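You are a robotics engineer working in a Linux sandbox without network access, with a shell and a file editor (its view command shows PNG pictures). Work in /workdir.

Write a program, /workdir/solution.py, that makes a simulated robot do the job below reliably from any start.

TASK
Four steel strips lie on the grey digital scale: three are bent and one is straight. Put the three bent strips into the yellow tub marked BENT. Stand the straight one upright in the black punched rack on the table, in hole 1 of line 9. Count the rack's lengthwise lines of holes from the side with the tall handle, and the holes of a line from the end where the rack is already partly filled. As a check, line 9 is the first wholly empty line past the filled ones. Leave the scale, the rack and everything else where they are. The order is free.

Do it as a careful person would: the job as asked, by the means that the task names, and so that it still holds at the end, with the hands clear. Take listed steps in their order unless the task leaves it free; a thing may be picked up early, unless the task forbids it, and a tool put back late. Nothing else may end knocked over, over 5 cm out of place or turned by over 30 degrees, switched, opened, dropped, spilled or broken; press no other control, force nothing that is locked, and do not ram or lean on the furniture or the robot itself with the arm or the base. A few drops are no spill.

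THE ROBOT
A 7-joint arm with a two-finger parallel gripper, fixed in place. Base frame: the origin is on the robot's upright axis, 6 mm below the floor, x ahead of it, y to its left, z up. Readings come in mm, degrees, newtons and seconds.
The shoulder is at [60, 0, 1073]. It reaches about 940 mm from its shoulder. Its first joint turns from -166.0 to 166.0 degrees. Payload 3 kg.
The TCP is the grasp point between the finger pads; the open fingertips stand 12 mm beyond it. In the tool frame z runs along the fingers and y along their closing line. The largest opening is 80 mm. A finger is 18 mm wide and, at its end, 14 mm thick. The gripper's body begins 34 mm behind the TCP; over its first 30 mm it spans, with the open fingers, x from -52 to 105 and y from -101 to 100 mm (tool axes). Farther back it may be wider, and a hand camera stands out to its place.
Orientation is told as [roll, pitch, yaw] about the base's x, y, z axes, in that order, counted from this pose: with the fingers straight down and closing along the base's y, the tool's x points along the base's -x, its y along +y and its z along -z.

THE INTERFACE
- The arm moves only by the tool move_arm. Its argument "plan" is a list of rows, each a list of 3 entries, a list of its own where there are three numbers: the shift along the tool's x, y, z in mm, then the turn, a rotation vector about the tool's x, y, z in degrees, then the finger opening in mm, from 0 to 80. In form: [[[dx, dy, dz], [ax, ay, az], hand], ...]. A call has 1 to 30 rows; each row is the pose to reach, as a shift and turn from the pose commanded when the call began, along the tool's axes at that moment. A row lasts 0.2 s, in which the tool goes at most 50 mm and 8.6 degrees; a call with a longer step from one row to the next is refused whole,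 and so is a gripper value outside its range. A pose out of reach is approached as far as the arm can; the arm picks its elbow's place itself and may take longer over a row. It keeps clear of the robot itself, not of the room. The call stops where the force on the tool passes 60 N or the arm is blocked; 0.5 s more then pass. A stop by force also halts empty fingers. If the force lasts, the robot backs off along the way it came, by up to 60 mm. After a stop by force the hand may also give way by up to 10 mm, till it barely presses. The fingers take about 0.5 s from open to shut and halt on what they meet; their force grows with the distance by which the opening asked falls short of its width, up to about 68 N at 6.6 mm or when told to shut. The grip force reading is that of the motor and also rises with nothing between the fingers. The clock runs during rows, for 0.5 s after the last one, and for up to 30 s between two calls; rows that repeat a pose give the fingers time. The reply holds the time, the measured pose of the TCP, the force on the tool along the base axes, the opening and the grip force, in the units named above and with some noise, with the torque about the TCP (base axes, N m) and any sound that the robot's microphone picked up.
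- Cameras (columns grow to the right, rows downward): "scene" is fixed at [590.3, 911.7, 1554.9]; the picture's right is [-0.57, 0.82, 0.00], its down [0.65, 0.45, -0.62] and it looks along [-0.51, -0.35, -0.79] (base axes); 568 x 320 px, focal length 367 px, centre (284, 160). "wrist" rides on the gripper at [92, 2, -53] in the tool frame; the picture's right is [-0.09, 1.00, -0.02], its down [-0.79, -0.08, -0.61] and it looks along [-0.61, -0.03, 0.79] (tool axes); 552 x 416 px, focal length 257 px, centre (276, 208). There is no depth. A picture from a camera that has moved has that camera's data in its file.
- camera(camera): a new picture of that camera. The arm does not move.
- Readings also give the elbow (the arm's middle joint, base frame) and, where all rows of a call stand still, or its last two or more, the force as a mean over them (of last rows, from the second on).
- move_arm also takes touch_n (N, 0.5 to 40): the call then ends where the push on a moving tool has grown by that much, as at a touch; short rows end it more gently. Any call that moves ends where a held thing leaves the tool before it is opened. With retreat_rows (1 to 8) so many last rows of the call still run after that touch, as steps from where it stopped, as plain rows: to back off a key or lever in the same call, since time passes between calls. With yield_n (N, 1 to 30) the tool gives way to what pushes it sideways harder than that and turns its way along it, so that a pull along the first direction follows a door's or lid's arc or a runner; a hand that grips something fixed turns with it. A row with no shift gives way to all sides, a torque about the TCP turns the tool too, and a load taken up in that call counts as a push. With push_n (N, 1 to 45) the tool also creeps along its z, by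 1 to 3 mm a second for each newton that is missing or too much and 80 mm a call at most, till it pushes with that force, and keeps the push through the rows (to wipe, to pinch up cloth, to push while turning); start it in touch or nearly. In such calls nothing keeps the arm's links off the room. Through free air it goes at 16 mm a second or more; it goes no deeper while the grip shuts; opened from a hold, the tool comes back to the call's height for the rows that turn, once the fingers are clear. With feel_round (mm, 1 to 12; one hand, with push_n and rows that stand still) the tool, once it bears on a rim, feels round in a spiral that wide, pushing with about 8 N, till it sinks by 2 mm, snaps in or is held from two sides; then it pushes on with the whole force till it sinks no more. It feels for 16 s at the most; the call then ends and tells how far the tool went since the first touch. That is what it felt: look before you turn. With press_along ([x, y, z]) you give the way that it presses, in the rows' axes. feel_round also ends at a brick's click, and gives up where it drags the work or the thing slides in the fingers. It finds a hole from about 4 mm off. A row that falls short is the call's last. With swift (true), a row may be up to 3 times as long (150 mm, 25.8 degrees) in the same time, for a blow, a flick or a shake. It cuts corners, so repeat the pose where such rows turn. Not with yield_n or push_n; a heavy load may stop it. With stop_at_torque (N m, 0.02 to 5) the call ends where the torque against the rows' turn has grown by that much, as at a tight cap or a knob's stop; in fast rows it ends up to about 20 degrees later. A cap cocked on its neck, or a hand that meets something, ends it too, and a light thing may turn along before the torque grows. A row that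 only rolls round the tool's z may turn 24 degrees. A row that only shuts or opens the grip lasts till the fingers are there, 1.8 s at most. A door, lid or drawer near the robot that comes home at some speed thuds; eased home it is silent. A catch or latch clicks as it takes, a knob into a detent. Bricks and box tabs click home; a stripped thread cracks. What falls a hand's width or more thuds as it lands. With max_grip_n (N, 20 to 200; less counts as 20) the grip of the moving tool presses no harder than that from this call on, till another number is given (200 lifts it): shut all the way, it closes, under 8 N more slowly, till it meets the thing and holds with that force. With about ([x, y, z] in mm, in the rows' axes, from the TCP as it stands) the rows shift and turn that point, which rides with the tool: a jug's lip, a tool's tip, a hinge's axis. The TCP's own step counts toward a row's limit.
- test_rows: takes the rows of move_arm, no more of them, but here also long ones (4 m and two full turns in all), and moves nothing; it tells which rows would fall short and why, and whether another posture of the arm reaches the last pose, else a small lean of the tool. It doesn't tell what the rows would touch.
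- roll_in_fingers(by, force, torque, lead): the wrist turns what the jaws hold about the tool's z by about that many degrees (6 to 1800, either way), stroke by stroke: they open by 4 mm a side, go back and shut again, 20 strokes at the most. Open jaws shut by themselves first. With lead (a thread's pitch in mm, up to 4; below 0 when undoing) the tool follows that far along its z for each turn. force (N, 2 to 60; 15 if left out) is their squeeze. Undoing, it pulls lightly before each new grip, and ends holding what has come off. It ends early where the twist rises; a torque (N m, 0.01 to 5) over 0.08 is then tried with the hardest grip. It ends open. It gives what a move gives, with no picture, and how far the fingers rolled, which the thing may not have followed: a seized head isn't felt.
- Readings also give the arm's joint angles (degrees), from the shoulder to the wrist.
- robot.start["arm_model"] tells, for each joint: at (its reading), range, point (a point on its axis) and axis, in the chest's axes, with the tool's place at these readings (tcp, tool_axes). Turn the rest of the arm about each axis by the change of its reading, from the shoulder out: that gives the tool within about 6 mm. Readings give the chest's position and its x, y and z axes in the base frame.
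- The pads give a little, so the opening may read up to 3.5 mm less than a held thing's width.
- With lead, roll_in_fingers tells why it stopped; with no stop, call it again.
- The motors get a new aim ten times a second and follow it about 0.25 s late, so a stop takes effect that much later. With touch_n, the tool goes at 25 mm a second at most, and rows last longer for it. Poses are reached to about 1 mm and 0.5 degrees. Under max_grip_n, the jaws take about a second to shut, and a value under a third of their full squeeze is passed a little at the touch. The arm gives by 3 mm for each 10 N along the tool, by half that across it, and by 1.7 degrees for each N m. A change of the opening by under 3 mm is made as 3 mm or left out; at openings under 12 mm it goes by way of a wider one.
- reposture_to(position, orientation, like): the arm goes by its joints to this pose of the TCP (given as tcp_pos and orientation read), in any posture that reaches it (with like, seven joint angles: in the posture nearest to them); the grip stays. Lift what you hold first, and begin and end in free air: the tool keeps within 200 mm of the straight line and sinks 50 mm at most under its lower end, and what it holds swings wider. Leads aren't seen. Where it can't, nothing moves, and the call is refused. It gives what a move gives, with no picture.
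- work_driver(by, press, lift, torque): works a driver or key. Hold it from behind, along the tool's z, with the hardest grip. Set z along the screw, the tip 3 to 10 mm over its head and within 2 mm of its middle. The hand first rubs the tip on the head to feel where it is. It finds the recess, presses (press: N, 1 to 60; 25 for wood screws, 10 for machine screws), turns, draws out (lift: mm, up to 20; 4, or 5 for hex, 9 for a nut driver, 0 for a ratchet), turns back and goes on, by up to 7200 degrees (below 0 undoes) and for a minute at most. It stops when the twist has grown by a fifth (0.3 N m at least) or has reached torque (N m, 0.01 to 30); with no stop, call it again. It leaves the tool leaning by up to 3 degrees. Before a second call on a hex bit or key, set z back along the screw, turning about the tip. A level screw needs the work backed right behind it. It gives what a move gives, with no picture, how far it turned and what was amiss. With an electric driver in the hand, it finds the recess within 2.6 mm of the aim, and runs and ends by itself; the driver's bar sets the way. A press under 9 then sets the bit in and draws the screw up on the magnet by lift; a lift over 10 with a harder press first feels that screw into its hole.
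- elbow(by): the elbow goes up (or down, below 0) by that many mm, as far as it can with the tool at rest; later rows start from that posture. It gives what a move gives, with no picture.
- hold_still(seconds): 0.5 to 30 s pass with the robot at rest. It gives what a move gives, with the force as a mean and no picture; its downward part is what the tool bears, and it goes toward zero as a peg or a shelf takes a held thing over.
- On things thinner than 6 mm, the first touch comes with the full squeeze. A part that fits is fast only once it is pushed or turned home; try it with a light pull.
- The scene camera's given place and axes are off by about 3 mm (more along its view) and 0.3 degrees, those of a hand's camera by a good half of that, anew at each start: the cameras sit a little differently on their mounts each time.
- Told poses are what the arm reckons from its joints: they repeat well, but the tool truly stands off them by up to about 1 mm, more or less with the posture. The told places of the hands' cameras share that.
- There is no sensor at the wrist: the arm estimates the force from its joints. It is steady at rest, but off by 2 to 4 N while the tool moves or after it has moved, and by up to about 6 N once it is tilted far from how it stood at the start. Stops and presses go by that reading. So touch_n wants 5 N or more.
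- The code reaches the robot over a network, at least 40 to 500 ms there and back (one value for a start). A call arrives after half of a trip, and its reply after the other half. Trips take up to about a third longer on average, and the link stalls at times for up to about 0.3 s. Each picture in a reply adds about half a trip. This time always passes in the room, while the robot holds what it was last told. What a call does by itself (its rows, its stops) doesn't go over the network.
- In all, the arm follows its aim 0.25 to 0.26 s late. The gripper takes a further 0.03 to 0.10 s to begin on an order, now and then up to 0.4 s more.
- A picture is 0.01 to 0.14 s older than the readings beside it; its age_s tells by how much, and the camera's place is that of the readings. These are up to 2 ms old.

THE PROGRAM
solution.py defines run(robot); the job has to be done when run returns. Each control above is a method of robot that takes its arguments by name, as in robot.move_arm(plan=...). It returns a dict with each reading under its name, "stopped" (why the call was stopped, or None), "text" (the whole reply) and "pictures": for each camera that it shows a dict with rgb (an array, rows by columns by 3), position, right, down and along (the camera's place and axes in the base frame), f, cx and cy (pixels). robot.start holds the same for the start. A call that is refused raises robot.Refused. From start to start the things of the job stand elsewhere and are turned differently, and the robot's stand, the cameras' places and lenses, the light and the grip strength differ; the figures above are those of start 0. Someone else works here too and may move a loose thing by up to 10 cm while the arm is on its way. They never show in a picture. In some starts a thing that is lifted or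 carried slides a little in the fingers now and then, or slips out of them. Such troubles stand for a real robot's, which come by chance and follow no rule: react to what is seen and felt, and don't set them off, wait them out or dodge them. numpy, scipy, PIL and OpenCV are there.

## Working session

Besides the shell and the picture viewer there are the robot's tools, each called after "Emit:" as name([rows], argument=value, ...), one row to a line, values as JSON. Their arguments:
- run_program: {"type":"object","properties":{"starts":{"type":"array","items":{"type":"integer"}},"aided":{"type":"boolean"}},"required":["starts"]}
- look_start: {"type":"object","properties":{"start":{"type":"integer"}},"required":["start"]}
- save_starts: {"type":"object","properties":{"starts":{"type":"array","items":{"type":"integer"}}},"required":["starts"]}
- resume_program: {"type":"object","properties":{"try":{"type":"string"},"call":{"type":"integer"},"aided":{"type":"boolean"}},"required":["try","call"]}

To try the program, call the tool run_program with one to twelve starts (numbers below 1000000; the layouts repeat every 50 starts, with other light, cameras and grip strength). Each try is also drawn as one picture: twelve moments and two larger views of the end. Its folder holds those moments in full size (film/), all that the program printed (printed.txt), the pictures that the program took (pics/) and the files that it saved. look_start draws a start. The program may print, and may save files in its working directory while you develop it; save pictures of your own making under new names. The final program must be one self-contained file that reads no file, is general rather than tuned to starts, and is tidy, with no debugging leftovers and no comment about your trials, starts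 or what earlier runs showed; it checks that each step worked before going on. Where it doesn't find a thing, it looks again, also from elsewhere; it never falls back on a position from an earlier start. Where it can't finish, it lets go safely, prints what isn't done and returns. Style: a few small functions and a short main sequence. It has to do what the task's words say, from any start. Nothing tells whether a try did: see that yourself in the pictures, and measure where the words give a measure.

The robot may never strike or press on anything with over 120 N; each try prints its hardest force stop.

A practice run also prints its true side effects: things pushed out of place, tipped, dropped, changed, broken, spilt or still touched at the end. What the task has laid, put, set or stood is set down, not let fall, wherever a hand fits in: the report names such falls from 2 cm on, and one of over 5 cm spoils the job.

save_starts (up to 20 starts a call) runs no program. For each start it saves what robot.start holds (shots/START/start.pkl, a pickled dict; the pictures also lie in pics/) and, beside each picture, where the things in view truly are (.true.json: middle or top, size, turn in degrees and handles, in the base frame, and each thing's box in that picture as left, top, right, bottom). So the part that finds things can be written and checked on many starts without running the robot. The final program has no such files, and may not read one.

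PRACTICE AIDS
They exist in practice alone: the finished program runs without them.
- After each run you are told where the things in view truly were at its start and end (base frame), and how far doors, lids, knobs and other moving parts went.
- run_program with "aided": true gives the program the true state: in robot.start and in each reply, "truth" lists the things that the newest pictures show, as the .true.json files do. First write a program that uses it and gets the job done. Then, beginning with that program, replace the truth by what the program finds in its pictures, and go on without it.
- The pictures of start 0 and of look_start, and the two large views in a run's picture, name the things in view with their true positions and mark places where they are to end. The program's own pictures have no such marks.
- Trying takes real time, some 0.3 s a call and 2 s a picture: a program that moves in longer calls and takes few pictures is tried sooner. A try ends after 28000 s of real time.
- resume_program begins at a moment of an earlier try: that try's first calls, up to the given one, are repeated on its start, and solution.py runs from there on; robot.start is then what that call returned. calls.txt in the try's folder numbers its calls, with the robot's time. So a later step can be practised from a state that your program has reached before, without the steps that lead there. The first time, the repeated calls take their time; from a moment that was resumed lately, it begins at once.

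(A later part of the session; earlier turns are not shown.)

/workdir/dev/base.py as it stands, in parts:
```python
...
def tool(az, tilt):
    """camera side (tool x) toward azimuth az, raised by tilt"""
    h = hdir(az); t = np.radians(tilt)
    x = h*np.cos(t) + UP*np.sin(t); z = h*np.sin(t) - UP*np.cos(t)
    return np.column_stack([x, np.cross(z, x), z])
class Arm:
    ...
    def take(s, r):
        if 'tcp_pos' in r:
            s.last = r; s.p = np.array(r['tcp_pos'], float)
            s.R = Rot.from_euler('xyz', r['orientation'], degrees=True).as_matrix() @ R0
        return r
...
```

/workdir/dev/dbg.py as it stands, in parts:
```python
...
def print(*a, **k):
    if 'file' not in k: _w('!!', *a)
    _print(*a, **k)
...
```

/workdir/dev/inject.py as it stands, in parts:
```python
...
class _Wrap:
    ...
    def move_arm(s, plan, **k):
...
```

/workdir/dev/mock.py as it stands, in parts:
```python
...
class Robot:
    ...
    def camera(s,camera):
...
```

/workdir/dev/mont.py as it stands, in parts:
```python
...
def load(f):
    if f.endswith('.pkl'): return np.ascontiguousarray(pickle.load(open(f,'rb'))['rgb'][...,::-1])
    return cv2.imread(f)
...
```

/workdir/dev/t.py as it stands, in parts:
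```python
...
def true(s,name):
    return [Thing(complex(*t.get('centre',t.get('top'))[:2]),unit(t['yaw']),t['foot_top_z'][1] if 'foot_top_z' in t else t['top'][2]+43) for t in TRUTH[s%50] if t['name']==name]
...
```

```bash
cd /workdir && cat src/i_job.py; cat dev/build.py dev/inject.py dev/mk.sh dev/sub.py dev/t.py
```

```text
# ---------------------------------------------------------------- the steps

def next_strip(bench, bent):
    """The strip of this kind to take next; None when all the bent ones are seen in the tub."""
    def tries(strip):
        return np.sum(distance(np.array(bench.grasps), spine(strip)) < 6)

    def in_tub(strip):
        return outside(strip.at, bench.tub, TUB_SIZE) < -10

    def wanted(strips, least):
        return [s for s in strips if is_bent(s) == bent and s.score > least and tries(s) < 4 and not in_tub(s)]

    bench.locate_strips()
    choice = wanted(bench.strips, CLEAR)
    if not choice:
        strays = bench.strays(bench.tub.at if bent else bench.rack.at)
        if bent and sum(is_bent(s) and in_tub(s) and s.score > CLEAR for s in strays) >= BENT_STRIPS:
            return None
        choice = wanted(strays, CLEAR) or wanted(bench.strips, FAINT)
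    if not choice:
        raise Trouble(f"no {'bent' if bent else 'straight'} strip is found")
    strip = max(choice, key=lambda s: s.score - 0.2 * tries(s))
    bench.strips = [other for other in bench.strips if other is not strip]
    return strip


def pick(bench, strip, grasp, deepest):
    """Come down on a strip till the fingertips touch what it lies on, or reach deepest, and grip it."""
    arm, again = bench.arm, distance(grasp.at, bench.grasps) < 8
    bench.grasps.append(grasp.at)
    if not arm.reaches(grasp_tcp(grasp, strip.z), grasp.azimuth, grasp.tilt):
        raise Trouble("a strip lies out of reach")
    arm.opening = grasp.opening
    arm.move(grasp_tcp(grasp, max(strip.z + 55, bench.table + 85)), (grasp.azimuth, grasp.tilt))
    grid = Grid(strip.at, strip.z + STRIP_SHOWS, 50, 1)
    seen = refine_strip(grid, strip_fields(grid, [arm.picture()], bench.scale), strip)
    DBG('hover', seen.score, abs(seen.at - strip.at))
    if seen.score < 0.2 and not again:
        raise Trouble("the strip isn't seen where it lay")
    arm.settle(grasp_tcp(grasp, max(strip.z + 8, bench.scale.z + 8)))
    arm.lower(grasp_tcp(grasp, deepest))
    DBG('touch', arm.tcp[2] - grasp_tcp(grasp, strip.z)[2])
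    arm.grip(0)
    if not arm.holding:
        raise Trouble("the fingers shut on nothing")
    arm.load, arm.load_tilt = (xyz(spine(strip).mean(), strip.z + 1) - arm.tcp) @ arm.tool, grasp.tilt
    if abs(strip.z - bench.scale.z) < 0.1 and grasp.tilt == 0:
        bench.touched_scale(arm.tcp[2] - FINGERTIP)


def pick_by_middle(bench, strip):
    pick(bench, strip, best_grasp(bench, strip, middle_grasps(strip))[0], bench.table - 4)


def let_go(bench):
    arm = bench.arm
    arm.grip(max(arm.width + 8, 14))
    arm.rise(bench.table + 115)


def lay_on_scale(bench):
    """Lay the held strip on a free place near the middle of the scale."""
    arm, scale = bench.arm, bench.scale
    places = scale.at + scale.way * Grid(5 + 5j, 0, 45, 10).at.ravel()
    place = places[np.argmax(np.minimum(distance(places, bench.strip_points()), 50) - abs(places - scale.at) / 20)]
    if arm.tilt > 40:
        leave_rack(bench)
    arm.rise(bench.table + 85)
    arm.carry(place, arm.tcp[2], (arm.azimuth, arm.tilt))
    arm.carry(place, bench.table + 75, (arm.easy_azimuth(place) - 80, arm.load_tilt))
    arm.lower(xyz(level(arm.tcp), scale.z + FINGERTIP + 4), step=4)
    let_go(bench)


def carry_over_tub(bench, z):
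    """Carry the held strip to the tub by the shortest way off the scale, and see that the tub is there."""
    arm, heading = bench.arm, unit(angle(bench.tub.at - bench.scale.at))
    arm.rise(z + 8)
    arm.carry(bench.scale.at + 70 * heading, z + 8, (angle(-heading), 0))
    for _ in range(3):
        arm.carry(bench.tub.at, z, (angle(-heading), 0))
        if bench.tub_stayed():
            return
    raise Trouble("the views of the tub don't agree")


def lay_in_tub(bench):
    """Lay the held strip across the tub's floor beside the others, or else along its middle."""
    arm = bench.arm
    over_rim = bench.table + TUB_HEIGHT + FINGERTIP + 4 + abs(arm.load_tilt)
    over_floor = bench.table + TUB_FLOOR + FINGERTIP + 7
    carry_over_tub(bench, over_rim)
    tub = bench.tub
    for slot, turn in ((24 * (bench.in_tub - 1), 90), (0, 0)):
        azimuth = min(angle(tub.way) + turn + np.array([0, 180]), key=lambda a: arm.twist(tub.at, a))
        arm.carry(tub.at + slot * tub.way, over_rim, (azimuth, 0))
        arm.lower(xyz(level(arm.tcp), over_floor), step=4)
        if arm.tcp[2] < over_floor + 20:
            break
        arm.rise(over_rim)
    else:
        raise Trouble("the hand doesn't get down into the tub")
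    let_go(bench)
    if not bench.tub_stayed():
        raise Trouble("the tub has been moved")


def tub_bent_strip(bench):
    strip = next_strip(bench, bent=True)
    if strip:
        pick_by_middle(bench, strip)
        lay_in_tub(bench)
    bench.in_tub = bench.in_tub + 1 if strip else BENT_STRIPS


def carry_upright(bench, azimuth):
    """Turn the held strip upright over the scale, and stop short of the rack to see that it is there."""
    arm, scale, rack = bench.arm, bench.scale, bench.rack
    arm.rise(scale.z + 60)
    arm.move(xyz(scale.at, scale.z + 70), (arm.easy_azimuth(scale.at) - 125, 0), step=25)
    arm.move(xyz(scale.at, rack.z + 72), (arm.easy_azimuth(scale.at, UPRIGHT), UPRIGHT))
    for offset in (-7.5 - 4j, -9 - 8j, -5 - 6j):
        arm.move(xyz(hole_places(rack, offset), rack.z + 78), (azimuth + 10, UPRIGHT), step=25)
        if bench.sight_rack(arm.picture(), rack.at, rack.z):
            break
    else:
        bench.sightings = []
    if len(bench.sightings) < 4:
        raise Trouble("the rack isn't seen where it stood")


def feel_into_hole(bench, azimuth):
    """Lower the upright strip into the goal hole; where it bears on the plate, try beside that."""
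    def pose(depth, lean=0, aside=0):
        aim = azimuth, UPRIGHT + lean
        above = xyz(bench.rack.at + 1j * aside * unit(azimuth), bench.rack.z + FREE_LENGTH - depth)
        return above - tool_axes(*aim) @ gripped, aim

    arm = bench.arm
    gripped = arm.load * [1, 0, 1] + (FREE_LENGTH - LEG) * tool_axes(0, UPRIGHT)[2]
    arm.move(*pose(-14), step=25)
    view = arm.picture()
    offsets, pixels = match_holes(view, bench.rack, find_holes(view, bench.rack.at, bench.rack.z, 140)[2], 3)
    if len(offsets) < 15:
        bench.sightings = []
        raise Trouble("the rack isn't seen where it stood")
    bench.rack = adjust(bench.rack, bench.sightings + [(view, offsets, pixels)])[0]
    DBG('rack at', bench.rack.at.real, bench.rack.at.imag, angle(bench.rack.along), bench.rack.z, len(offsets), *gripped)

    depth = -6
    for lean, aside in FEELS:
        arm.settle(*pose(min(depth, 0) - 4, lean, aside))
        arm.lower(pose(8, lean, aside)[0])
        if arm.tcp[2] < pose(5, lean, aside)[0][2]:
            arm.lower(pose(HOLE_DEPTH + 2, lean, aside)[0], step=2)
        depth = pose(0, lean, aside)[0][2] - arm.tcp[2]
        DBG('depth', lean, aside, depth)
        if depth > HOLE_DEPTH - 10:
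            return
        arm.move(*pose(min(depth, 0) - 4, lean, aside), step=8)
    raise Trouble("the strip doesn't go into the hole")


def rack_straight_strip(bench):
    """Stand the straight strip in the rack; if neither of its ends is free, lay it elsewhere first."""
    arm = bench.arm
    strip = next_strip(bench, bent=False)
    grasp, room = best_grasp(bench, strip, end_grasps(strip))
    if room < 3 or abs(strip.z - bench.scale.z) > 1:
        pick_by_middle(bench, strip)
        lay_on_scale(bench)
        return
    pick(bench, strip, grasp, strip.z - 3.5)
    azimuth = angle(bench.rack.along + 1.05 * bench.rack.across)
    carry_upright(bench, azimuth)
    feel_into_hole(bench, azimuth)
    arm.grip(14)
    arm.move(arm.tcp + xyz(-20 * unit(azimuth), 8), step=8)
    leave_rack(bench)
    bench.in_rack = bench.new_in_goal_hole()
    if not bench.in_rack:
        raise Trouble("the strip isn't seen standing in its hole")


def leave_rack(bench):
    """Bring the level hand back over the scale and point it down again."""
    arm, scale = bench.arm, bench.scale
    arm.rise(bench.rack.z + 80)
    arm.move(xyz(scale.at, scale.z + 125), (arm.easy_azimuth(scale.at, UPRIGHT), UPRIGHT))
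    arm.move(xyz(scale.at, scale.z + 125), (arm.easy_azimuth(scale.at) - 125, 0))


def get_clear(bench):
    """After a step that failed: put down what is held, and raise the hand."""
    arm = bench.arm
    if arm.holding:
        lay_on_scale(bench)
    elif bench.scale:
        if arm.opening == 0:
            arm.grip(14)
        arm.rise(bench.table + 130)
        if arm.tilt > 40:
            leave_rack(bench)


def persist(bench, step, done):
    """Repeat a step till its part of the job is done, starting afresh after each failure."""
    stuck = False
    for spare in range(24, 0, -1):
        try:
            if stuck:
                get_clear(bench)
            elif done() or spare < 4:
                return
            else:
                bench.survey()
                step(bench)
            stuck = False
        except (Trouble, bench.arm.robot.Refused) as trouble:
            print(f"Starting a step afresh: {trouble}.")
            stuck = True


def run(robot):
    bench = Bench(Arm(robot))
    persist(bench, tub_bent_strip, lambda: bench.in_tub >= BENT_STRIPS)
    persist(bench, rack_straight_strip, lambda: bench.in_rack)
    if bench.in_tub < BENT_STRIPS:
        print(f"Not done: only {bench.in_tub} of the {BENT_STRIPS} bent strips are known to be in the tub.")
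    if not bench.in_rack:
        print("Not done: the straight strip isn't known to stand in hole 1 of line 9.")
    DBG_end(bench)
import glob,sys
src=''.join(open(f).read() for f in sorted(glob.glob('/workdir/src/*.py')))
if 'final' in sys.argv: src=''.join(l for l in src.splitlines(True) if 'DBG' not in l)
else: src+='\n\n'+open('/workdir/dev/dbg.py').read()
if 'inject' in sys.argv: src+=open('/workdir/dev/inject.py').read()
compile(src,'solution.py','exec'); open('/workdir/solution.py','w').write(src); print(len(src.splitlines()),'lines')

# practice harness: lets each strip go once on its way, to exercise the recovery
_run0, _Bench0, _B = run, Bench, []
class Bench(_Bench0):
    def __init__(self, arm):
        super().__init__(arm); _B.append(self)
class _Wrap:
    def __init__(s, robot):
        s.r, s.start, s.Refused, s.camera, s.done = robot, robot.start, robot.Refused, robot.camera, set()
        s.frac = np.random.default_rng().uniform(0, 1, 8); s.frac[:3] = (np.random.default_rng().permutation(3) + s.frac[:3]) / 3
    def move_arm(s, plan, **k):
        if _B and _B[0].arm.holding and not k:
            b = _B[0]; a = b.arm; key = 3 if a.load_tilt == END_TILT else min(b.in_tub, 2)
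            for n, row in enumerate(plan if key not in s.done else []):
                R = a.tool @ Rotation.from_rotvec(row[1], degrees=True).as_matrix(); m = level(a.tcp + a.tool @ row[0] + R @ a.load)
                d1 = outside(m, b.scale, SCALE_SIZE) + 8
                d2 = abs(m - b.rack.at) - 6 if key == 3 else outside(m, b.tub, TUB_SIZE) + 6
                if d1 > 0 and d1 / (d1 + d2) > s.frac[key]:
                    s.done.add(key); prev = plan[n - 1] if n else [[0, 0, 0], [0, 0, 0], 0]
                    f = np.clip((d1 - s.frac[key] * (d1 + d2)) / max(np.linalg.norm(np.subtract(row[0], prev[0])), 1), 0, 1)
                    row = [(np.array(row[j]) * (1 - f) + f * np.array(prev[j])).tolist() for j in (0, 1)]
                    r = dict(s.r.move_arm(plan=plan[:n] + [row + [0.0]] + [row + [16.0]] * 3))
                    r = dict(s.r.move_arm(plan=[[[0, 0, 0], [0, 0, 0], 0.0]] * 3)); r['stopped'] = 'injected'
                    print('inject', key, round(s.frac[key] * (d1 + d2) - 8), 'of', round(d1 + d2 - 14)); return r
        return s.r.move_arm(plan=plan, **k)
def run(robot): _run0(_Wrap(robot))
#!/bin/bash
# usage: mk.sh "0" "4 slip1" ...
export OMP_NUM_THREADS=1 OPENBLAS_NUM_THREADS=1
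cd /workdir; python3 dev/build.py $B || exit
printf '%s\n' "$@" | xargs -P2 -I{} bash -c 'python3 dev/mock.py {} > "tmp/m_{}.txt" 2>&1'
for s in "$@"; do echo "== $s: unreachable $(grep -c UNREACH "tmp/m_$s.txt")"; grep -v UNREACH "tmp/m_$s.txt" | cut -c1-220 | tail -${TAIL:-6}; done
def sub(f,a,b):
    f='/workdir/src/'+f; s=open(f).read(); assert s.count(a)>=1,(f,a); open(f,'w').write(s.replace(a,b))
def between(f,a,b,new):
    f='/workdir/src/'+f; s=open(f).read(); i=s.index(a); j=s.index(b,i) if b else len(s); open(f,'w').write(s[:i]+new+s[j:])
import sys, glob, pickle, json, time
sys.path.insert(0,'/workdir/dev')
from mont import mont
LOG=[]
def DBG(*a): LOG.append([round(float(x),2) if not isinstance(x,str) else x for x in a])
for f in sorted(glob.glob('/workdir/src/*.py')): exec(compile(open(f).read(),f,'exec'))
np.set_printoptions(suppress=True,linewidth=200)
def L(f): return pickle.load(open(f,'rb'))
TRUTH={}
for s in (0,4,9,18,27,37,40,47):
    TRUTH[s]=json.load(open(f'/workdir/shots/{s}/pics/000_scene.true.json'))['things']
def true(s,name):
    return [Thing(complex(*t.get('centre',t.get('top'))[:2]),unit(t['yaw']),t['foot_top_z'][1] if 'foot_top_z' in t else t['top'][2]+43) for t in TRUTH[s%50] if t['name']==name]
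def V(f,mount=None):
    p=L(f); v=View(p,p['R'],np.zeros(6) if mount is None else mount); v.hide_fingers(p['tcp'],p['width']); return v
def pop():
    x=list(LOG); LOG.clear(); return x
def err(a,b,sym=360):
    return None if a is None else (np.round(a.at-b.at,1), round((float(angle(a.way/b.way))+sym/2)%sym-sym/2,1), round(float(a.z-b.z),1))
import os
MOUNT=L('/workdir/tmp/mount.pkl') if os.path.exists('/workdir/tmp/mount.pkl') else {}
def VV(s,n,d=None):
    return V(glob.glob(f'/workdir/runs/{d or ("006" if s==50 else "007")}_start{s}/{n}_*')[0],MOUNT.get(s))
def tstrips(T):
    out=[]
    for b in T:
        if b['name'] not in ('bent strip','fallen strip'): continue
        c=complex(*b['centre'][:2]); w=unit(b['yaw'])
        if b['name']=='bent strip':
            half=np.degrees(np.arcsin((b['size'][1]-4.7)/32)); out.append(Strip(c-(b['size'][1]/2-2.4)*1j*w,(w*unit(half),-w*unit(-half)),b['foot_top_z'][0],1))
        else: out.append(Strip(c,(w,-w),b['foot_top_z'][0],1))
    return out
def serr(s,T):
    if not T: return 'FALSE %.2f'%s.score
    t=min(T,key=lambda t:abs(t.at-s.at))
    if abs(t.at-s.at)>8: return 'FALSE %.2f'%s.score
    d=(s.at-t.at)/t.legs[0]
    return '%s%s %.2f d(%.1f,%.1f) a%.1f'%('B' if is_bent(s) else 'S','' if is_bent(s)==is_bent(t) else '!!',s.score,d.real,d.imag,max(min(abs(angle(a/b)) for b in t.legs) for a in s.legs))
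def draw(g,view,strips):
    im,seen=g.lay(view); im=np.ascontiguousarray((im*seen[...,None])[...,::-1])
    for s in strips:
        for l in s.legs:
            a,b=((p-g.at[0,0])/g.step*8 for p in (s.at,s.at+32*l))
            cv2.line(im,(int(a.real),int(a.imag)),(int(b.real),int(b.imag)),(0,0,255) if is_bent(s) else (0,255,0),1,cv2.LINE_AA,3)
    return np.ascontiguousarray(im[::-1])
def RV(run,n):
    p=L(glob.glob(f'/workdir/runs/{run}/{n:02d}_v.pkl')[0]); return V(f'/workdir/runs/{run}/{n:02d}_v.pkl',p['mount'])
def show(run,ns,cols=3,scale=1,crop=None,out='/workdir/tmp/a.png'):
    ims=[RV(run,n).rgb[...,::-1] for n in ns]
    if crop: ims=[i[crop[1]:crop[3],crop[0]:crop[2]] for i in ims]
    tile(ims,cols,scale,out)
def tile(ims,cols=3,scale=1,out='/workdir/tmp/a.png'):
    ims=[np.uint8(np.clip(i,0,255)) for i in ims]; ims=[np.dstack([i]*3) if i.ndim==2 else i for i in ims]
    ims=[cv2.resize(np.ascontiguousarray(i),None,fx=scale,fy=scale,interpolation=cv2.INTER_CUBIC if scale>1 else cv2.INTER_AREA) for i in ims]
    while len(ims)%cols: ims.append(ims[0]*0)
    cv2.imwrite(out,np.vstack([np.hstack(ims[k:k+cols]) for k in range(0,len(ims),cols)]))
def surveys(pattern='0[01][09]_*'):
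    """(run, start, three snaps) for each look at the scale's strips."""
    for d in sorted(glob.glob('/workdir/runs/'+pattern)):
        if not os.path.exists(d+'/log.txt'): continue
        ls=open(d+'/log.txt').read().splitlines(); sn=[]
        for a,b in zip(ls,ls[1:]):
            if a.startswith('snap'): sn.append(int(a.split()[1]))
            if a.strip().startswith('scale ') and b.strip().startswith('strips'): yield d.split('/')[-1],int(d.split('start')[1]),sn[-3:]
def tscale(s):
    t=true(s,'digital scale')[0]; return t._replace(way=-t.way)
```

```bash
cd /workdir && python3 dev/build.py final && cat dev/e3.py && cat runs/013*/printed.txt | cut -c1-200 | head -60; cat dev/base.py | head -70; grep -h "grip 0" runs/010_start1[05]4/log.txt; cat dev/dbg.py
```

```text
1005 lines
def run(robot):
    a = Arm(robot); a.mid = 260
    def go(p, az, tilt=0, hand=None, **k):
        import io, contextlib
        with contextlib.redirect_stdout(io.StringIO()): return a.go(p, tool(az, tilt), hand, **k)
    def still(hand, n, **k):
        a.hand = hand; r = a.take(robot.move_arm(plan=[[[0,0,0],[0,0,0],float(hand)]]*n, **k))
        if k: print('  still', k, hand, a.p, r['wrist_force'][2], r['gripper_width'], (r['stopped'] or '')[:40])
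        return r
    def strip():
        S = min([t for t in robot.camera(camera='wrist')['truth'] if t['name'] == 'fallen strip'], key=lambda t: t['centre'][2]); print('  strip', S['centre'], S['yaw'], S['tilt']); return np.array(S['centre'][:2]), (S["yaw"] - 290 + 90) % 180 - 90 + 290
    T, Z = 746, 764
    go([513, 253, 860], 278, 0, 20); xy, az = strip()
    go([*xy, Z + 22], az); go([*xy, Z + 6], az, step=1.5, touch_n=5); print('touch scale', a.p[2] - Z)
    for f in (8, 20): still(20, 8, push_n=f)
    go([*xy, Z + 18], az); go([*xy, Z + 6], az, step=1.5, touch_n=5); still(0, 3); go([*xy, 830], az)
    xy, az = np.array([577., 432]), 325
    go([*xy, 830], az); go([*xy, T + 18], az, step=4, touch_n=8); print('laid', a.p[2] - T); still(20, 3); go([*xy, 830], az); strip()
    xy, az = np.array([478., 402]), 190
    go([*xy, 840], az, 0, 0); go([*xy, T + 30], az, step=4, touch_n=8); go([*xy, T + 6], az, step=1.5, touch_n=5); print('touch near tub', a.p[2] - T, a.last['wrist_torque']); go([*xy, 840], az)
    go([577, 432, 840], 325, 0, 20)
    for tilt, f in ((0, 0), (0, 8), (0, 16), (0, 30), (18, 0), (18, 8), (18, 20), (-18, 0), (-18, 12), (35, 0)):
        xy, az = strip(); t = np.radians(abs(tilt)); h = 12 * np.cos(t) + 9 * np.sin(t)
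        go([*xy, 830], az, tilt); go([*xy, T + h + 25], az, tilt); go([*xy, T + h - 5], az, tilt, step=1.5, touch_n=5); print('touch', tilt, f, round(a.p[2] - T - h, 1), a.last['wrist_torque'])
        if f: still(20, 8, push_n=f); print('  torque', a.last['wrist_torque']); still(0, 4, push_n=f)
        else: still(0, 3)
        w = a.last['gripper_width']; go([*xy, T + h + 25], az, tilt); print('  width', w, 'lifted', a.last['gripper_width'])
        go([*xy, T + h + 6], az, tilt); still(20, 3); go([*xy, 830], az, tilt); go([*xy, 830], az, 0)
  strip [513.0, 253.0, 765.0] -82.0 0
touch scale 11.899999999999977
  still {'push_n': 8} 20 [513.5 253.3 775.7] 6.8 20.2 
  still {'push_n': 20} 20 [513.5 253.3 775.7] 18.8 20.2 
laid 17.700000000000045
  strip [577.0, 433.0, 748.0] -35.0 3
touch near tub 15.299999999999955 [-0.21, -0.24, -0.1]
  strip [577.0, 433.0, 748.0] -35.0 3
touch 0 0 1.4 [-0.09, -0.09, 0.07]
  width 3.6 lifted 3.6
  strip [577.0, 434.0, 747.0] -35.0 0
touch 0 8 1.4 [0.05, 0.05, 0.04]
  still {'push_n': 8} 20 [577.  434.9 759.3] 7.5 19.9 
  torque [0.04, 0.18, -0.01]
  still {'push_n': 8} 0 [577.7 435.4 759.6] 7.0 0.0 
  width 0.0 lifted 0.0
  strip [577.0, 434.0, 747.0] -35.0 0
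touch 0 16 1.7 [0.05, -0.33, -0.04]
  still {'push_n': 16} 20 [577.2 433.7 759.5] 17.3 20.4 
  torque [-0.14, -0.06, -0.04]
  still {'push_n': 16} 0 [578.8 435.4 759.6] 15.9 0.0 
  width 0.0 lifted 0.0
  strip [577.0, 433.0, 747.0] -35.0 0
touch 0 30 1.7 [-0.13, -0.26, -0.01]
  still {'push_n': 30} 20 [576.6 433.6 759.5] 29.6 19.7 
  torque [-0.07, -0.06, 0.09]
  still {'push_n': 30} 0 [581.4 436.8 759.9] 3.3 0.0 stopped in row 1: the force on the tool 
  width 0.0 lifted 0.0
  strip [585.0, 442.0, 747.0] -38.0 0
touch 18 0 8.1 [0.1, -0.06, -0.08]
  width 0.0 lifted 0.0
  strip [585.0, 442.0, 747.0] -38.0 0
touch 18 8 8.2 [0.01, -0.26, -0.1]
  still {'push_n': 8} 20 [587.4 441.7 766.4] 7.0 19.9 
  torque [-0.01, 0.27, -0.11]
  still {'push_n': 8} 0 [587.6 441.4 766.3] 7.8 0.0 
  width 0.0 lifted 0.0
  strip [585.0, 442.0, 747.0] -38.0 0
touch 18 20 8.1 [0.05, -0.14, -0.05]
  still {'push_n': 20} 20 [592.5 442.3 761.7] 18.7 19.7 
  torque [-0.23, 0.01, -0.21]
  still {'push_n': 20} 0 [590.7 440.8 761.5] 20.3 0.0 
  width 0.0 lifted 0.0
  strip [584.0, 442.0, 747.0] -38.0 0
touch -18 0 1.1 [0.14, -0.14, -0.03]
  width 0.0 lifted 0.0
  strip [584.0, 443.0, 747.0] -42.0 0
touch -18 12 1.4 [0.14, -0.2, -0.04]
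  still {'push_n': 12} 20 [584.8 443.1 761.5] 12.3 20.2 
  torque [0.02, -0.17, -0.09]
  still {'push_n': 12} 0 [585.3 443.9 761.5] 11.2 0.0 
  width 0.0 lifted 0.0
  strip [581.0, 441.0, 747.0] -42.0 0
touch 35 0 26.5 [0.01, -0.07, -0.13]
  width 0.0 lifted 0.0
import numpy as np, cv2, pickle, time
from scipy.spatial.transform import Rotation as Rot
np.set_printoptions(suppress=True, linewidth=200)
R0 = np.diag([-1., 1., -1.])
UP = np.array([0, 0, 1.])
def hdir(a):
    a = np.radians(a); return np.array([np.cos(a), np.sin(a), 0.])
def tool(az, tilt):
    """camera side (tool x) toward azimuth az, raised by tilt"""
    h = hdir(az); t = np.radians(tilt)
    x = h*np.cos(t) + UP*np.sin(t); z = h*np.sin(t) - UP*np.cos(t)
    return np.column_stack([x, np.cross(z, x), z])
class Arm:
    def __init__(s, robot):
        s.robot = robot; s.take(robot.start); s.hand = 80 if robot.start['gripper_width']>70 else robot.start['gripper_width']; s.n = 0
        w = robot.start['pictures'].get('wrist') or robot.camera(camera='wrist')['pictures']['wrist']
        s.cam_p = s.R.T @ (w['position'] - s.p)
        s.cam_R = s.R.T @ np.column_stack([w['right'], w['down'], w['along']])
    def take(s, r):
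        if 'tcp_pos' in r:
            s.last = r; s.p = np.array(r['tcp_pos'], float)
            s.R = Rot.from_euler('xyz', r['orientation'], degrees=True).as_matrix() @ R0
        return r
    def angles(s, R):
        az = np.degrees(np.arctan2(R[0,1], -R[1,1]))
        return (az - s.mid + 180) % 360 + s.mid - 180, np.degrees(np.arctan2(R[2,0], -R[2,2]))
    def go(s, p, R=None, hand=None, step=40, turn=7.5, settle=1, **kw):
        R = s.R if R is None else R; p = np.array(p, float)
        if hand is not None: s.hand = hand
        a0, a1 = np.array(s.angles(s.R)), np.array(s.angles(R))
        n = int(max(1, np.ceil(np.linalg.norm(p-s.p)/step), np.ceil(np.linalg.norm(a1-a0)/turn)))
        rows = []
        for k in range(1, n+1):
            Rk = tool(*(a0+(a1-a0)*k/n)) if k < n else R
            rows.append([(s.R.T@(p-s.p)*k/n).tolist(), Rot.from_matrix(s.R.T@Rk).as_rotvec(degrees=True).tolist(), float(s.hand)])
        rows += [rows[-1]]*settle
        r = s.take(s.robot.move_arm(plan=rows[:30], **kw))
        print('go', np.round(p,1), a1.round(), 'err', np.round(s.p-p,1), Rot.from_matrix(R.T@s.R).as_rotvec(degrees=True).round(1), r['stopped'], 'F', r['wrist_force'], 'w', r['gripper_width'], r['gripper_force'], 'q', np.round(r['joint angles']), 't', r['clock'])
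        if r['stopped']: print(r['text'])
        if n > 30 and not r['stopped']: return s.go(p, R, hand, step, turn, settle, **kw)
        return r
    def snap(s, name, cam='wrist'):
        t = time.time()
        r = s.take(s.robot.camera(camera=cam)); pic = dict(r['pictures'][cam])
        pic.update(tcp=s.p.copy(), R=s.R.copy(), truth=r.get('truth'), width=s.last['gripper_width'])
        pickle.dump(pic, open(f'{s.n:02d}_{name}.pkl', 'wb')); s.n += 1
        print('snap', s.n-1, name)
        for q in pic['truth'] or []:
            if 'strip' in q['name'] and q['name'] != 'steel strip' and np.linalg.norm(q['centre']-s.p) < 60: print('   ', q['name'], q['centre'], 'tool', (s.R.T@(q['centre']-s.p)).round(1), q['yaw'], q['tilt'], q['foot_top_z'])
        return pic
    def cam_to(s, c, R, **kw):
        return s.go(np.array(c) - R @ s.cam_p, R, **kw)
def find(truth, name):
    return [t for t in truth if t['name'] == name]
   grip 0.0 5.9 199.1 495.0 771.9
   grip 0.0 6.8 271.9 469.6 771.5
   grip 0.0 8.1 300.3 413.8 771.6
   grip 0.0 3.7 284.7 515.5 774.2
   grip 0.0 5.8 198.5 495.1 771.9
   grip 0.0 6.6 271.3 470.9 771.8
   grip 0.0 6.6 243.1 509.4 771.7
   grip 0.0 7.8 298.4 415.8 771.8
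   grip 0.0 3.5 280.4 513.5 774.1
import pickle as _pk, time as _tm
_LOG = open('log.txt', 'w'); _N = [0]; _T0 = _tm.time(); _SHORT = []
def _w(*a): print(*a, file=_LOG, flush=True)
_print = print
def print(*a, **k):
    if 'file' not in k: _w('!!', *a)
    _print(*a, **k)
def DBG(*a):
    a = [x if isinstance(x, str) else round(float(x), 2) for x in a]; _w('  ', *a)
    if a[0] in ('depth', 'touch'): _SHORT.append(' '.join(map(str, a)))
def DBG_move(arm, poses, options, r):
    _w('go', np.round(poses[-1], 1).tolist(), len(poses), 'T' * bool(options), 'err', np.round(r['tcp_pos'] - poses[-1][:3], 1).tolist(), 'F', r['wrist_force'], 'w', r['gripper_width'], 'q', np.round(r['joint angles']).astype(int).tolist(), 't', r['clock'], (r['stopped'] or '')[:60])
def DBG_snap(arm, r):
    p = dict(r['pictures']['wrist']); p.update(tcp=arm.tcp.copy(), R=arm.tool.copy(), truth=r.get('truth'), width=arm.width, mount=arm.mount.copy())
    _pk.dump(p, open(f'{_N[0]:02d}_v.pkl', 'wb')); _w('snap', _N[0], round(_tm.time() - _T0)); _N[0] += 1
    for q in p['truth'] or []:
        if q['name'] in ('bent strip', 'fallen strip') and np.linalg.norm(q['centre'] - arm.tcp) < 50: _w('   truth', q['name'], q['centre'], 'tool', ((q['centre'] - arm.tcp) @ arm.tool).round(1), q['yaw'], q['tilt'])
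def DBG_end(bench):
    print('end', bench.in_tub, bench.in_rack, np.round(bench.rack.at, 1), round(bench.rack.z, 1), '|'.join(_SHORT), round(_tm.time() - _T0))
```

```bash
cd /workdir && ls runs | tail -4; python3 - <<'E'
import json
for t in json.load(open('/workdir/shots/0/pics/000_scene.true.json'))['things']:
    if t['name'] in ('bent strip','fallen strip') or 'tub' in t['name'] or 'scale' in t['name']: print(t['name'],t.get('centre',t.get('top')),t['yaw'],t['size'])
E
cat > dev/e4.py <<'E'
def run(robot):
    a = Arm(robot); a.mid = 260
    def go(p, az, tilt=0, hand=None, **k):
        import io, contextlib
        with contextlib.redirect_stdout(io.StringIO()): return a.go(p, tool(az, tilt), hand, **k)
    def still(hand, n, **k):
        a.hand = hand; return a.take(robot.move_arm(plan=[[[0,0,0],[0,0,0],float(hand)]]*n, **k))
    def strip(name, near, turn=0):
        S = min([t for t in robot.camera(camera='wrist')['truth'] if t['name'] == name], key=lambda t: np.linalg.norm(np.subtract(t['centre'][:2], near))); print('  strip', S['centre'], S['yaw'], S['tilt'], S['foot_top_z']); return np.array(S['centre'][:2]), (S["yaw"] + turn - 290 + 90) % 180 - 90 + 290
    T, Z = 746, 764
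    for name in ('fallen strip', 'bent strip'):
        go([513, 253, 860], 278, 0, 20); xy, az = strip(name, [513, 253]); home = xy, az
        go([*xy, Z + 22], az); go([*xy, Z + 6], az, step=1.5, touch_n=5); still(0, 3, max_grip_n=200); go([*xy, 830], az)
        xy, az = np.array([590., 432]), 325
        go([*xy, 830], az); go([*xy, T + 18], az, step=4, touch_n=8); still(20, 3); go([*xy, 830], az); still(20, 10)
        trials = [(0, 0, 0, 200), (0, 0, 0, 20), (0, 0, 3.9 if name[0] == 'f' else 6.5, 200), (0, 0, 4.3 if name[0] == 'f' else 5.5, 200), (0, -18, 0, 20), (0, 0, 0, 200)] + [(90, 0, 0, 20), (90, 0, 0, 200)]
        for turn, tilt, hand, f in trials:
            xy, az = strip(name, xy, turn); t = np.radians(abs(tilt)); h = 12 * np.cos(t) + 9 * np.sin(t); wide = 76 if turn else 20
            go([*xy, 830], az, tilt, wide); go([*xy, T + h + 12], az, tilt, step=5, touch_n=8); go([*xy, T + h - 5], az, tilt, step=1.5, touch_n=5); z = round(a.p[2] - T - h, 1)
            still(hand, 8, max_grip_n=f)
            w = a.last['gripper_width']; go([*xy, T + h + 25], az, tilt, step=8); print(name, turn, tilt, hand, f, 'touch', z, 'width', w, 'lifted', a.last['gripper_width'], a.last['gripper_force']); strip(name, xy)
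            go([*xy, T + h + 6], az, tilt, step=5, touch_n=8); still(wide, 3); go([*xy, 830], az, tilt); go([*xy, 830], az, 0)
        if name[0] == 'f':
            xy, az = strip(name, xy); go([xy[0], xy[1] , 830], az, 0, 0); go([xy[0], xy[1], T + 8], az, step=3, touch_n=6); go([xy[0] + 30, xy[1] + 55, a.p[2]], az, step=5); go([*a.p[:2], 830], az); strip(name, xy)
    raise SystemExit
E
cat dev/base.py dev/e4.py > solution.py; ls -d runs/013*
```

```text
011_start118
011_start147
011_start150
013_start27
fallen strip [228.0, 666.0, 775.0] -36.0 [64.0, 5.0, 2.0]
bent strip [330.0, 614.0, 775.0] -55.0 [61.0, 12.0, 2.0]
reject tub [51.0, 777.0, 781.0] 136.0 [150.0, 105.0, 50.0]
bent strip [172.0, 605.0, 775.0] -2.0 [58.0, 18.0, 2.0]
bent strip [284.0, 557.0, 775.0] 15.0 [61.0, 14.0, 2.0]
runs/013_start27Traceback (most recent call last):
  File "<stdin>", line 3, in <module>
KeyError: 'yaw'
```

Emit:
run_program(starts=[27], aided=true)

```text
start 27: the program crashed; ended at 82 s after 40 calls; force stops 0; side effects: none; picture: runs/014_start27/film.png
truly, at the start (base frame, mm): fallen strip middle [513.0, 253.0, 765.0], turned -82.0 degrees; next free hole in row nine top [711.0, 242.0, 753.0], turned 4.0 degrees; bent strip middle [517.0, 191.0, 765.0], turned 46.0 degrees; reject tub middle [469.0, 504.0, 771.0], turned 96.0 degrees; bent strip middle [468.0, 253.0, 765.0], turned 26.0 degrees; bent strip middle [586.0, 273.0, 765.0], turned 18.0 degrees; digital scale middle [522.0, 268.0, 755.0], turned -164.0 degrees; digital scale tare button middle [445.0, 335.0, 765.0], slid to -0.0 (shut 0.0, open 2.0); steel strip middle [636.0, 304.0, 752.0], turned 127.0 degrees; steel strip middle [638.0, 296.0, 747.0], turned 124.0 degrees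; steel strip middle [642.0, 301.0, 748.0], turned 137.0 degrees; steel strip middle [651.0, 312.0, 751.0], turned 132.0 degrees; steel strip middle [646.0, 318.0, 750.0], turned 158.0 degrees; steel strip middle [648.0, 314.0, 748.0], turned 125.0 degrees; steel strip middle [661.0, 307.0, 752.0], turned 125.0 degrees; steel strip middle [724.0, 261.0, 785.0], turned -28.0 degrees
truly, at the end (base frame, mm): fallen strip middle [594.0, 439.0, 747.0], turned -34.0 degrees; bent strip middle [517.0, 191.0, 765.0], turned 46.0 degrees; reject tub middle [469.0, 504.0, 771.0], turned 96.0 degrees; bent strip middle [468.0, 253.0, 765.0], turned 26.0 degrees; bent strip middle [586.0, 273.0, 765.0], turned 18.0 degrees; steel strip middle [622.0, 409.0, 747.0], turned 175.0 degrees; steel strip middle [676.0, 456.0, 747.0], turned 51.0 degrees; steel strip middle [660.0, 371.0, 747.0], turned 153.0 degrees; steel strip middle [693.0, 474.0, 749.0], turned 60.0 degrees; steel strip middle [646.0, 341.0, 749.0], turned 137.0 degrees; steel strip middle [639.0, 337.0, 747.0], turned 148.0 degrees; steel strip middle [660.0, 338.0, 750.0], turned 137.0 degrees; steel strip middle [665.0, 336.0, 749.0], turned 125.0 degrees; steel strip middle [646.0, 318.0, 750.0], turned 158.0 degrees; steel strip middle [665.0, 549.0, 747.0], turned -91.0 degrees; steel strip middle [698.0, 527.0, 747.0], turned 56.0 degrees
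truly, parts that move: digital scale tare button slides from 0 (shut) to 2 (open) mm: -0 at the start, -0 to -0 on the way, -0 at the end
  strip [513.0, 253.0, 765.0] -82.0 0 [764.0, 766.0]
  strip [591.0, 432.0, 748.0] -35.0 3 [746.0, 750.0]
fallen strip 0 0 0 200 touch 1.6 width 3.6 lifted 3.6 67.0
  strip [591.0, 432.0, 771.0] -35.0 2 [769.0, 773.0]
  strip [590.0, 433.0, 747.0] -35.0 0 [746.0, 748.0]
fallen strip 0 0 0 20 touch 1.7 width 0.7 lifted 0.7 0.1
  strip [593.0, 437.0, 747.0] -34.0 0 [746.0, 748.0]
  strip [593.0, 437.0, 747.0] -34.0 0 [746.0, 748.0]
fallen strip 0 0 3.9 200 touch 1.4 width 3.4 lifted 3.4 0.2
Traceback (most recent call last):
  File "solution.py", line 75, in run
    w = a.last['gripper_width']; go([*xy, T + h + 25], az, tilt, step=8); print(name, turn, tilt, hand, f, 'touch', z, 'width', w, 'lifted', a.last['gripper_width'], a.last['gripper_force']); strip(name, xy)
                                                                                                                                                                                                ~~~~~^^^^^^^^^^
  File "solution.py", line 63, in strip
    S = min([t for t in robot.camera(camera='wrist')['truth'] if t['name'] == name], key=lambda t: np.linalg.norm(np.subtract(t['centre'][:2], near))); print('  strip', S['centre'], S['yaw'], S['tilt'], S['foot_top_z']); return np.array(S['centre'][:2]), (S["yaw"] + turn - 290 + 90) % 180 - 90 + 290
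ValueError: min() iterable argument is empty
```

```bash
cd /workdir && python3 dev/build.py final; ls runs/014_start27/pics | head -30; python3 - <<'E'
import cv2,glob,numpy as np
fs=sorted(glob.glob('/workdir/runs/014_start27/pics/*wrist*.png'))
ims=[cv2.imread(f) for f in fs[-6:]]
cv2.imwrite('/workdir/tmp/a.png',np.vstack([np.hstack(ims[:3]),np.hstack(ims[3:])]))
E
grep -h -A1 "touch" runs/011*/log.txt | grep -v "^go\|^--" | paste - - | cut -c1-100 | head -50
```

```text
1005 lines
000_scene.json
000_scene.png
000_wrist.json
000_wrist.png
002_wrist.json
002_wrist.png
016_wrist.json
016_wrist.png
024_wrist.json
024_wrist.png
030_wrist.json
030_wrist.png
038_wrist.json
038_wrist.png
044_wrist.json
044_wrist.png
052_wrist.json
052_wrist.png
   touch 1.66	   grip 0.0 3.7 224.7 634.3 781.5
   touch 0.1	   grip 0.0 6.5 203.2 524.1 781.7
   touch -0.3	   grip 0.0 7.8 110.0 636.7 781.5
   touch 17.51	   grip 0.0 0.0 36.0 651.5 784.0
   touch 17.71	   grip 0.0 0.0 38.4 652.0 784.2
   touch 17.71	   grip 0.0 0.0 40.7 654.6 783.4
   touch 17.61	   grip 0.0 0.0 66.2 679.7 784.1
   touch -0.45	   grip 0.0 3.6 212.5 601.3 783.5
   touch 1.6	   grip 0.0 0.0 273.1 651.9 765.4
   touch 1.61	   grip 0.0 0.0 278.6 664.9 767.6
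   touch 1.51	   grip 0.0 0.0 276.2 666.1 767.4
   touch 1.41	   grip 0.0 0.0 265.0 671.0 767.4
   touch 1.71	   grip 0.0 0.0 280.6 659.5 767.6
   touch 1.51	   grip 0.0 0.0 283.9 657.0 767.6
   touch 1.51	   grip 0.0 0.0 286.8 656.9 767.6
   touch 1.51	   grip 0.0 2.0 285.8 649.5 767.6
   touch 1.5	   grip 0.0 0.0 287.5 654.2 765.3
!! end 1 False (286.7+731j) 800.8 touch 1.66|touch 0.1|touch -0.3|touch 17.51|touch 17.71|touch 17.7
   grip 0.0 6.1 279.5 618.1 781.4	   touch 0.1
   grip 0.0 6.8 219.3 638.5 781.5	   touch -0.1
   grip 0.0 8.4 155.1 643.3 781.5	!! end 1 False (345.6+737.6j) 801.5 touch 2.65|touch 0.1|touch -0.
   touch 1.36	   grip 0.0 8.4 168.0 610.7 782.5
   touch -0.1	   grip 0.0 6.7 221.2 539.9 782.5
   touch 0.2	   grip 0.0 6.1 157.1 456.7 782.7
   touch 17.8	   grip 0.0 0.0 98.1 635.5 782.6
   touch -0.2	   grip 0.0 6.1 87.0 593.2 782.4
   touch 18.0	   grip 0.0 0.0 98.0 635.2 782.4
   touch 18.3	   grip 0.0 0.0 97.4 635.3 782.6
   touch 0.15	   grip 0.0 3.8 151.4 520.7 784.9
!! end 2 False (318.7+684j) 801.8 touch 1.36|touch -0.1|touch 0.2|touch 17.8|touch -0.2|touch 18.0|t
   grip 0.0 8.4 171.0 601.0 786.5	   touch 0.3
   grip 0.0 7.0 284.0 554.7 786.8	   touch 0.0
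   grip 0.0 6.2 326.7 612.9 786.7	   touch 1.9
   grip 0.0 0.0 137.3 691.8 770.7	   touch 1.8
   grip 0.0 0.0 154.5 712.3 770.9	   touch 1.9
   grip 0.0 0.0 154.0 710.6 770.8	   touch 2.1
   grip 0.0 0.0 138.1 692.8 770.9	   touch 1.9
   grip 0.0 0.0 154.3 710.3 771.1	   touch 1.8
   grip 0.0 0.0 138.5 695.6 770.6	   touch 2.11
   grip 0.0 0.0 130.5 716.8 772.9	   touch -8.1
   grip 0.0 0.0 132.4 706.8 770.5	   touch -0.05
   grip 0.0 3.8 250.0 651.7 789.1	!! end 1 False (388.2+731.2j) 806.0 touch 1.13|touch 0.3|touch 0.0
```

View /workdir/tmp/a.png

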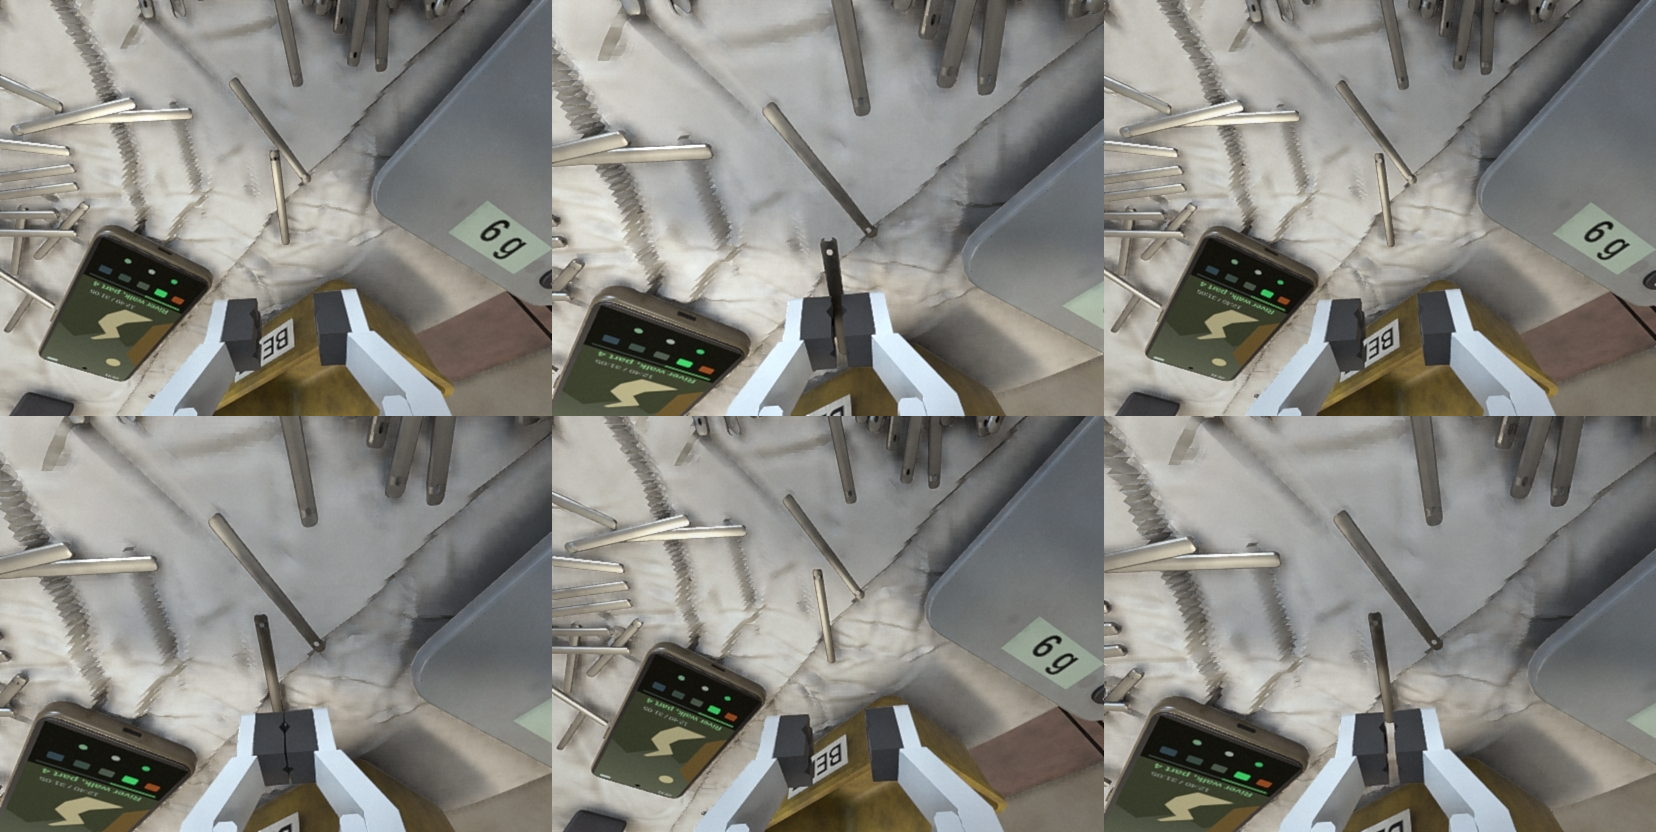

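```bash
cd /workdir && cat > dev/e4.py <<'E'
def run(robot):
    a = Arm(robot); a.mid = 260
    def go(p, az, tilt=0, hand=None, roll=0, **k):
        import io, contextlib
        with contextlib.redirect_stdout(io.StringIO()): return a.go(p, tool(az, tilt) @ Rot.from_euler('x', roll, degrees=True).as_matrix(), hand, **k)
    def still(hand, n, **k):
        a.hand = hand; return a.take(robot.move_arm(plan=[[[0,0,0],[0,0,0],float(hand)]]*n, **k))
    last = {}
    def strip(name, near, turn=0):
        S = last[name] = min([t for t in robot.camera(camera='wrist')['truth'] if t['name'] == name] or [last[name]], key=lambda t: np.linalg.norm(np.subtract(t['centre'][:2], near))); print('  strip', S['centre'], S['yaw'], S['tilt']); return np.array(S['centre'][:2]), (S["yaw"] + turn - 270 + 90) % 180 - 90 + 270
    T, Z = 746, 764
    name = 'fallen strip'
    go([513, 253, 860], 278, 0, 20); xy, az = strip(name, [513, 253])
    go([*xy, Z + 22], az); go([*xy, Z + 6], az, step=1.5, touch_n=5); still(0, 3, max_grip_n=200); go([*xy, 830], az)
    xy, az = np.array([592., 452]), 335
    go([*xy, 830], az); go([*xy, T + 18], az, step=4, touch_n=8); still(20, 3); go([*xy, 830], az)
    for turn, tilt, roll, hand, f in [(90, 0, 0, 0, 20), (90, 0, 0, 0, 200), (0, 0, 4, 0, 200), (0, 0, 0, 0, 200), (0, -28, 0, 0, 200), (0, -8, 0, 0, 200), (0, 8, 0, 0, 200)]:
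        xy, az = strip(name, xy, turn); t = np.radians(abs(tilt)); h = 12 * np.cos(t) + 9 * np.sin(t); wide = 76 if turn else 14
        go([*xy, 830], az, tilt, wide); go([*xy, T + h + 12], az, tilt, roll=roll, step=5, touch_n=8); go([*xy, T + h - 5], az, tilt, roll=roll, step=1.5, touch_n=5); z = round(a.p[2] - T - h, 1)
        still(hand, 8, max_grip_n=f)
        w = a.last['gripper_width']; go([*xy, T + h + 25], az, tilt, step=8); print(turn, tilt, roll, hand, f, 'touch', z, 'width', w, 'lifted', a.last['gripper_width'], a.last['gripper_force'])
        go([*xy, T + h + 6], az, tilt, step=5, touch_n=8); still(wide, 3); go([*xy, 830], az, tilt); go([*xy, 830], az, 0, 30)
    raise RuntimeError('end of experiment')
E
cat dev/base.py dev/e4.py > solution.py
```

```text
(no output)
```

Emit:
run_program(starts=[27], aided=true)

```text
start 27: the program crashed; ended at 172 s after 80 calls; force stops 1, the hardest at 108 N; side effects: none; picture: runs/015_start27/film.png
truly, at the start (base frame, mm): fallen strip middle [513.0, 253.0, 765.0], turned -82.0 degrees; next free hole in row nine top [711.0, 242.0, 753.0], turned 4.0 degrees; bent strip middle [517.0, 191.0, 765.0], turned 46.0 degrees; reject tub middle [469.0, 504.0, 771.0], turned 96.0 degrees; bent strip middle [468.0, 253.0, 765.0], turned 26.0 degrees; bent strip middle [586.0, 273.0, 765.0], turned 18.0 degrees; digital scale middle [522.0, 268.0, 755.0], turned -164.0 degrees; digital scale tare button middle [445.0, 335.0, 765.0], slid to -0.0 (shut 0.0, open 2.0); steel strip middle [636.0, 304.0, 752.0], turned 127.0 degrees; steel strip middle [638.0, 296.0, 747.0], turned 124.0 degrees; steel strip middle [642.0, 301.0, 748.0], turned 137.0 degrees; steel strip middle [651.0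, 312.0, 751.0], turned 132.0 degrees; steel strip middle [646.0, 318.0, 750.0], turned 158.0 degrees; steel strip middle [648.0, 314.0, 748.0], turned 125.0 degrees; steel strip middle [661.0, 307.0, 752.0], turned 125.0 degrees; steel strip middle [724.0, 261.0, 785.0], turned -28.0 degrees
truly, at the end (base frame, mm): fallen strip middle [595.0, 457.0, 747.0], turned -22.0 degrees; bent strip middle [517.0, 191.0, 765.0], turned 46.0 degrees; reject tub middle [468.0, 505.0, 771.0], turned 96.0 degrees; bent strip middle [468.0, 253.0, 765.0], turned 26.0 degrees; bent strip middle [586.0, 273.0, 765.0], turned 18.0 degrees; steel strip middle [622.0, 409.0, 747.0], turned 175.0 degrees; steel strip middle [676.0, 456.0, 747.0], turned 51.0 degrees; steel strip middle [693.0, 474.0, 749.0], turned 60.0 degrees; steel strip middle [660.0, 371.0, 747.0], turned 153.0 degrees; steel strip middle [665.0, 549.0, 747.0], turned -91.0 degrees; steel strip middle [646.0, 341.0, 749.0], turned 137.0 degrees; steel strip middle [639.0, 337.0, 747.0], turned 148.0 degrees; steel strip middle [698.0, 527.0, 747.0], turned 56.0 degrees; steel strip middle [692.0, 536.0, 747.0], turned 56.0 degrees; steel strip middle [711.0, 514.0, 748.0], turned 40.0 degrees; steel strip middle [660.0, 338.0, 750.0], turned 137.0 degrees
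truly, parts that move: digital scale tare button slides from 0 (shut) to 2 (open) mm: -0 at the start, -0 to -0 on the way, -0 at the end
  strip [513.0, 253.0, 765.0] -82.0 0
  strip [592.0, 452.0, 747.0] -25.0 0
90 0 0 0 20 touch 3.6 width 0.0 lifted 0.0 12.4
  strip [592.0, 452.0, 747.0] -25.0 0
90 0 0 0 200 touch 3.1 width 0.0 lifted 0.0 50.9
  strip [592.0, 452.0, 747.0] -25.0 0
0 0 4 0 200 touch 1.5 width 0.0 lifted 0.0 51.1
  strip [592.0, 451.0, 747.0] -25.0 0
0 0 0 0 200 touch 1.5 width 4.1 lifted 0.0 51.2
  strip [592.0, 452.0, 747.0] -25.0 0
0 -28 0 0 200 touch 1.3 width 0.0 lifted 0.0 51.1
  strip [594.0, 456.0, 747.0] -24.0 0
0 -8 0 0 200 touch 1.5 width 0.0 lifted 0.0 50.3
  strip [595.0, 455.0, 747.0] -23.0 0
0 8 0 0 200 touch 1.6 width 0.0 lifted 0.0 50.7
Traceback (most recent call last):
  File "solution.py", line 77, in run
    raise RuntimeError('end of experiment')
RuntimeError: end of experiment
```

```bash
cd /workdir && python3 dev/build.py final; ls runs/015_start27; grep -n -i "force\|stop" runs/015_start27/calls.txt | cut -c1-220 | head -20; sed -n 40,50p runs/015_start27/calls.txt | cut -c1-200
```

```text
1005 lines
calls.txt
film
film.png
pics
printed.txt
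solution.py
40 92.4 s move_arm
41 92.8 s camera
42 94.4 s move_arm
43 98.0 s move_arm
44 101.1 s move_arm
45 102.3 s move_arm
46 104.0 s move_arm
47 105.9 s move_arm
48 107.8 s move_arm
49 109.3 s move_arm
50 110.7 s move_arm
```

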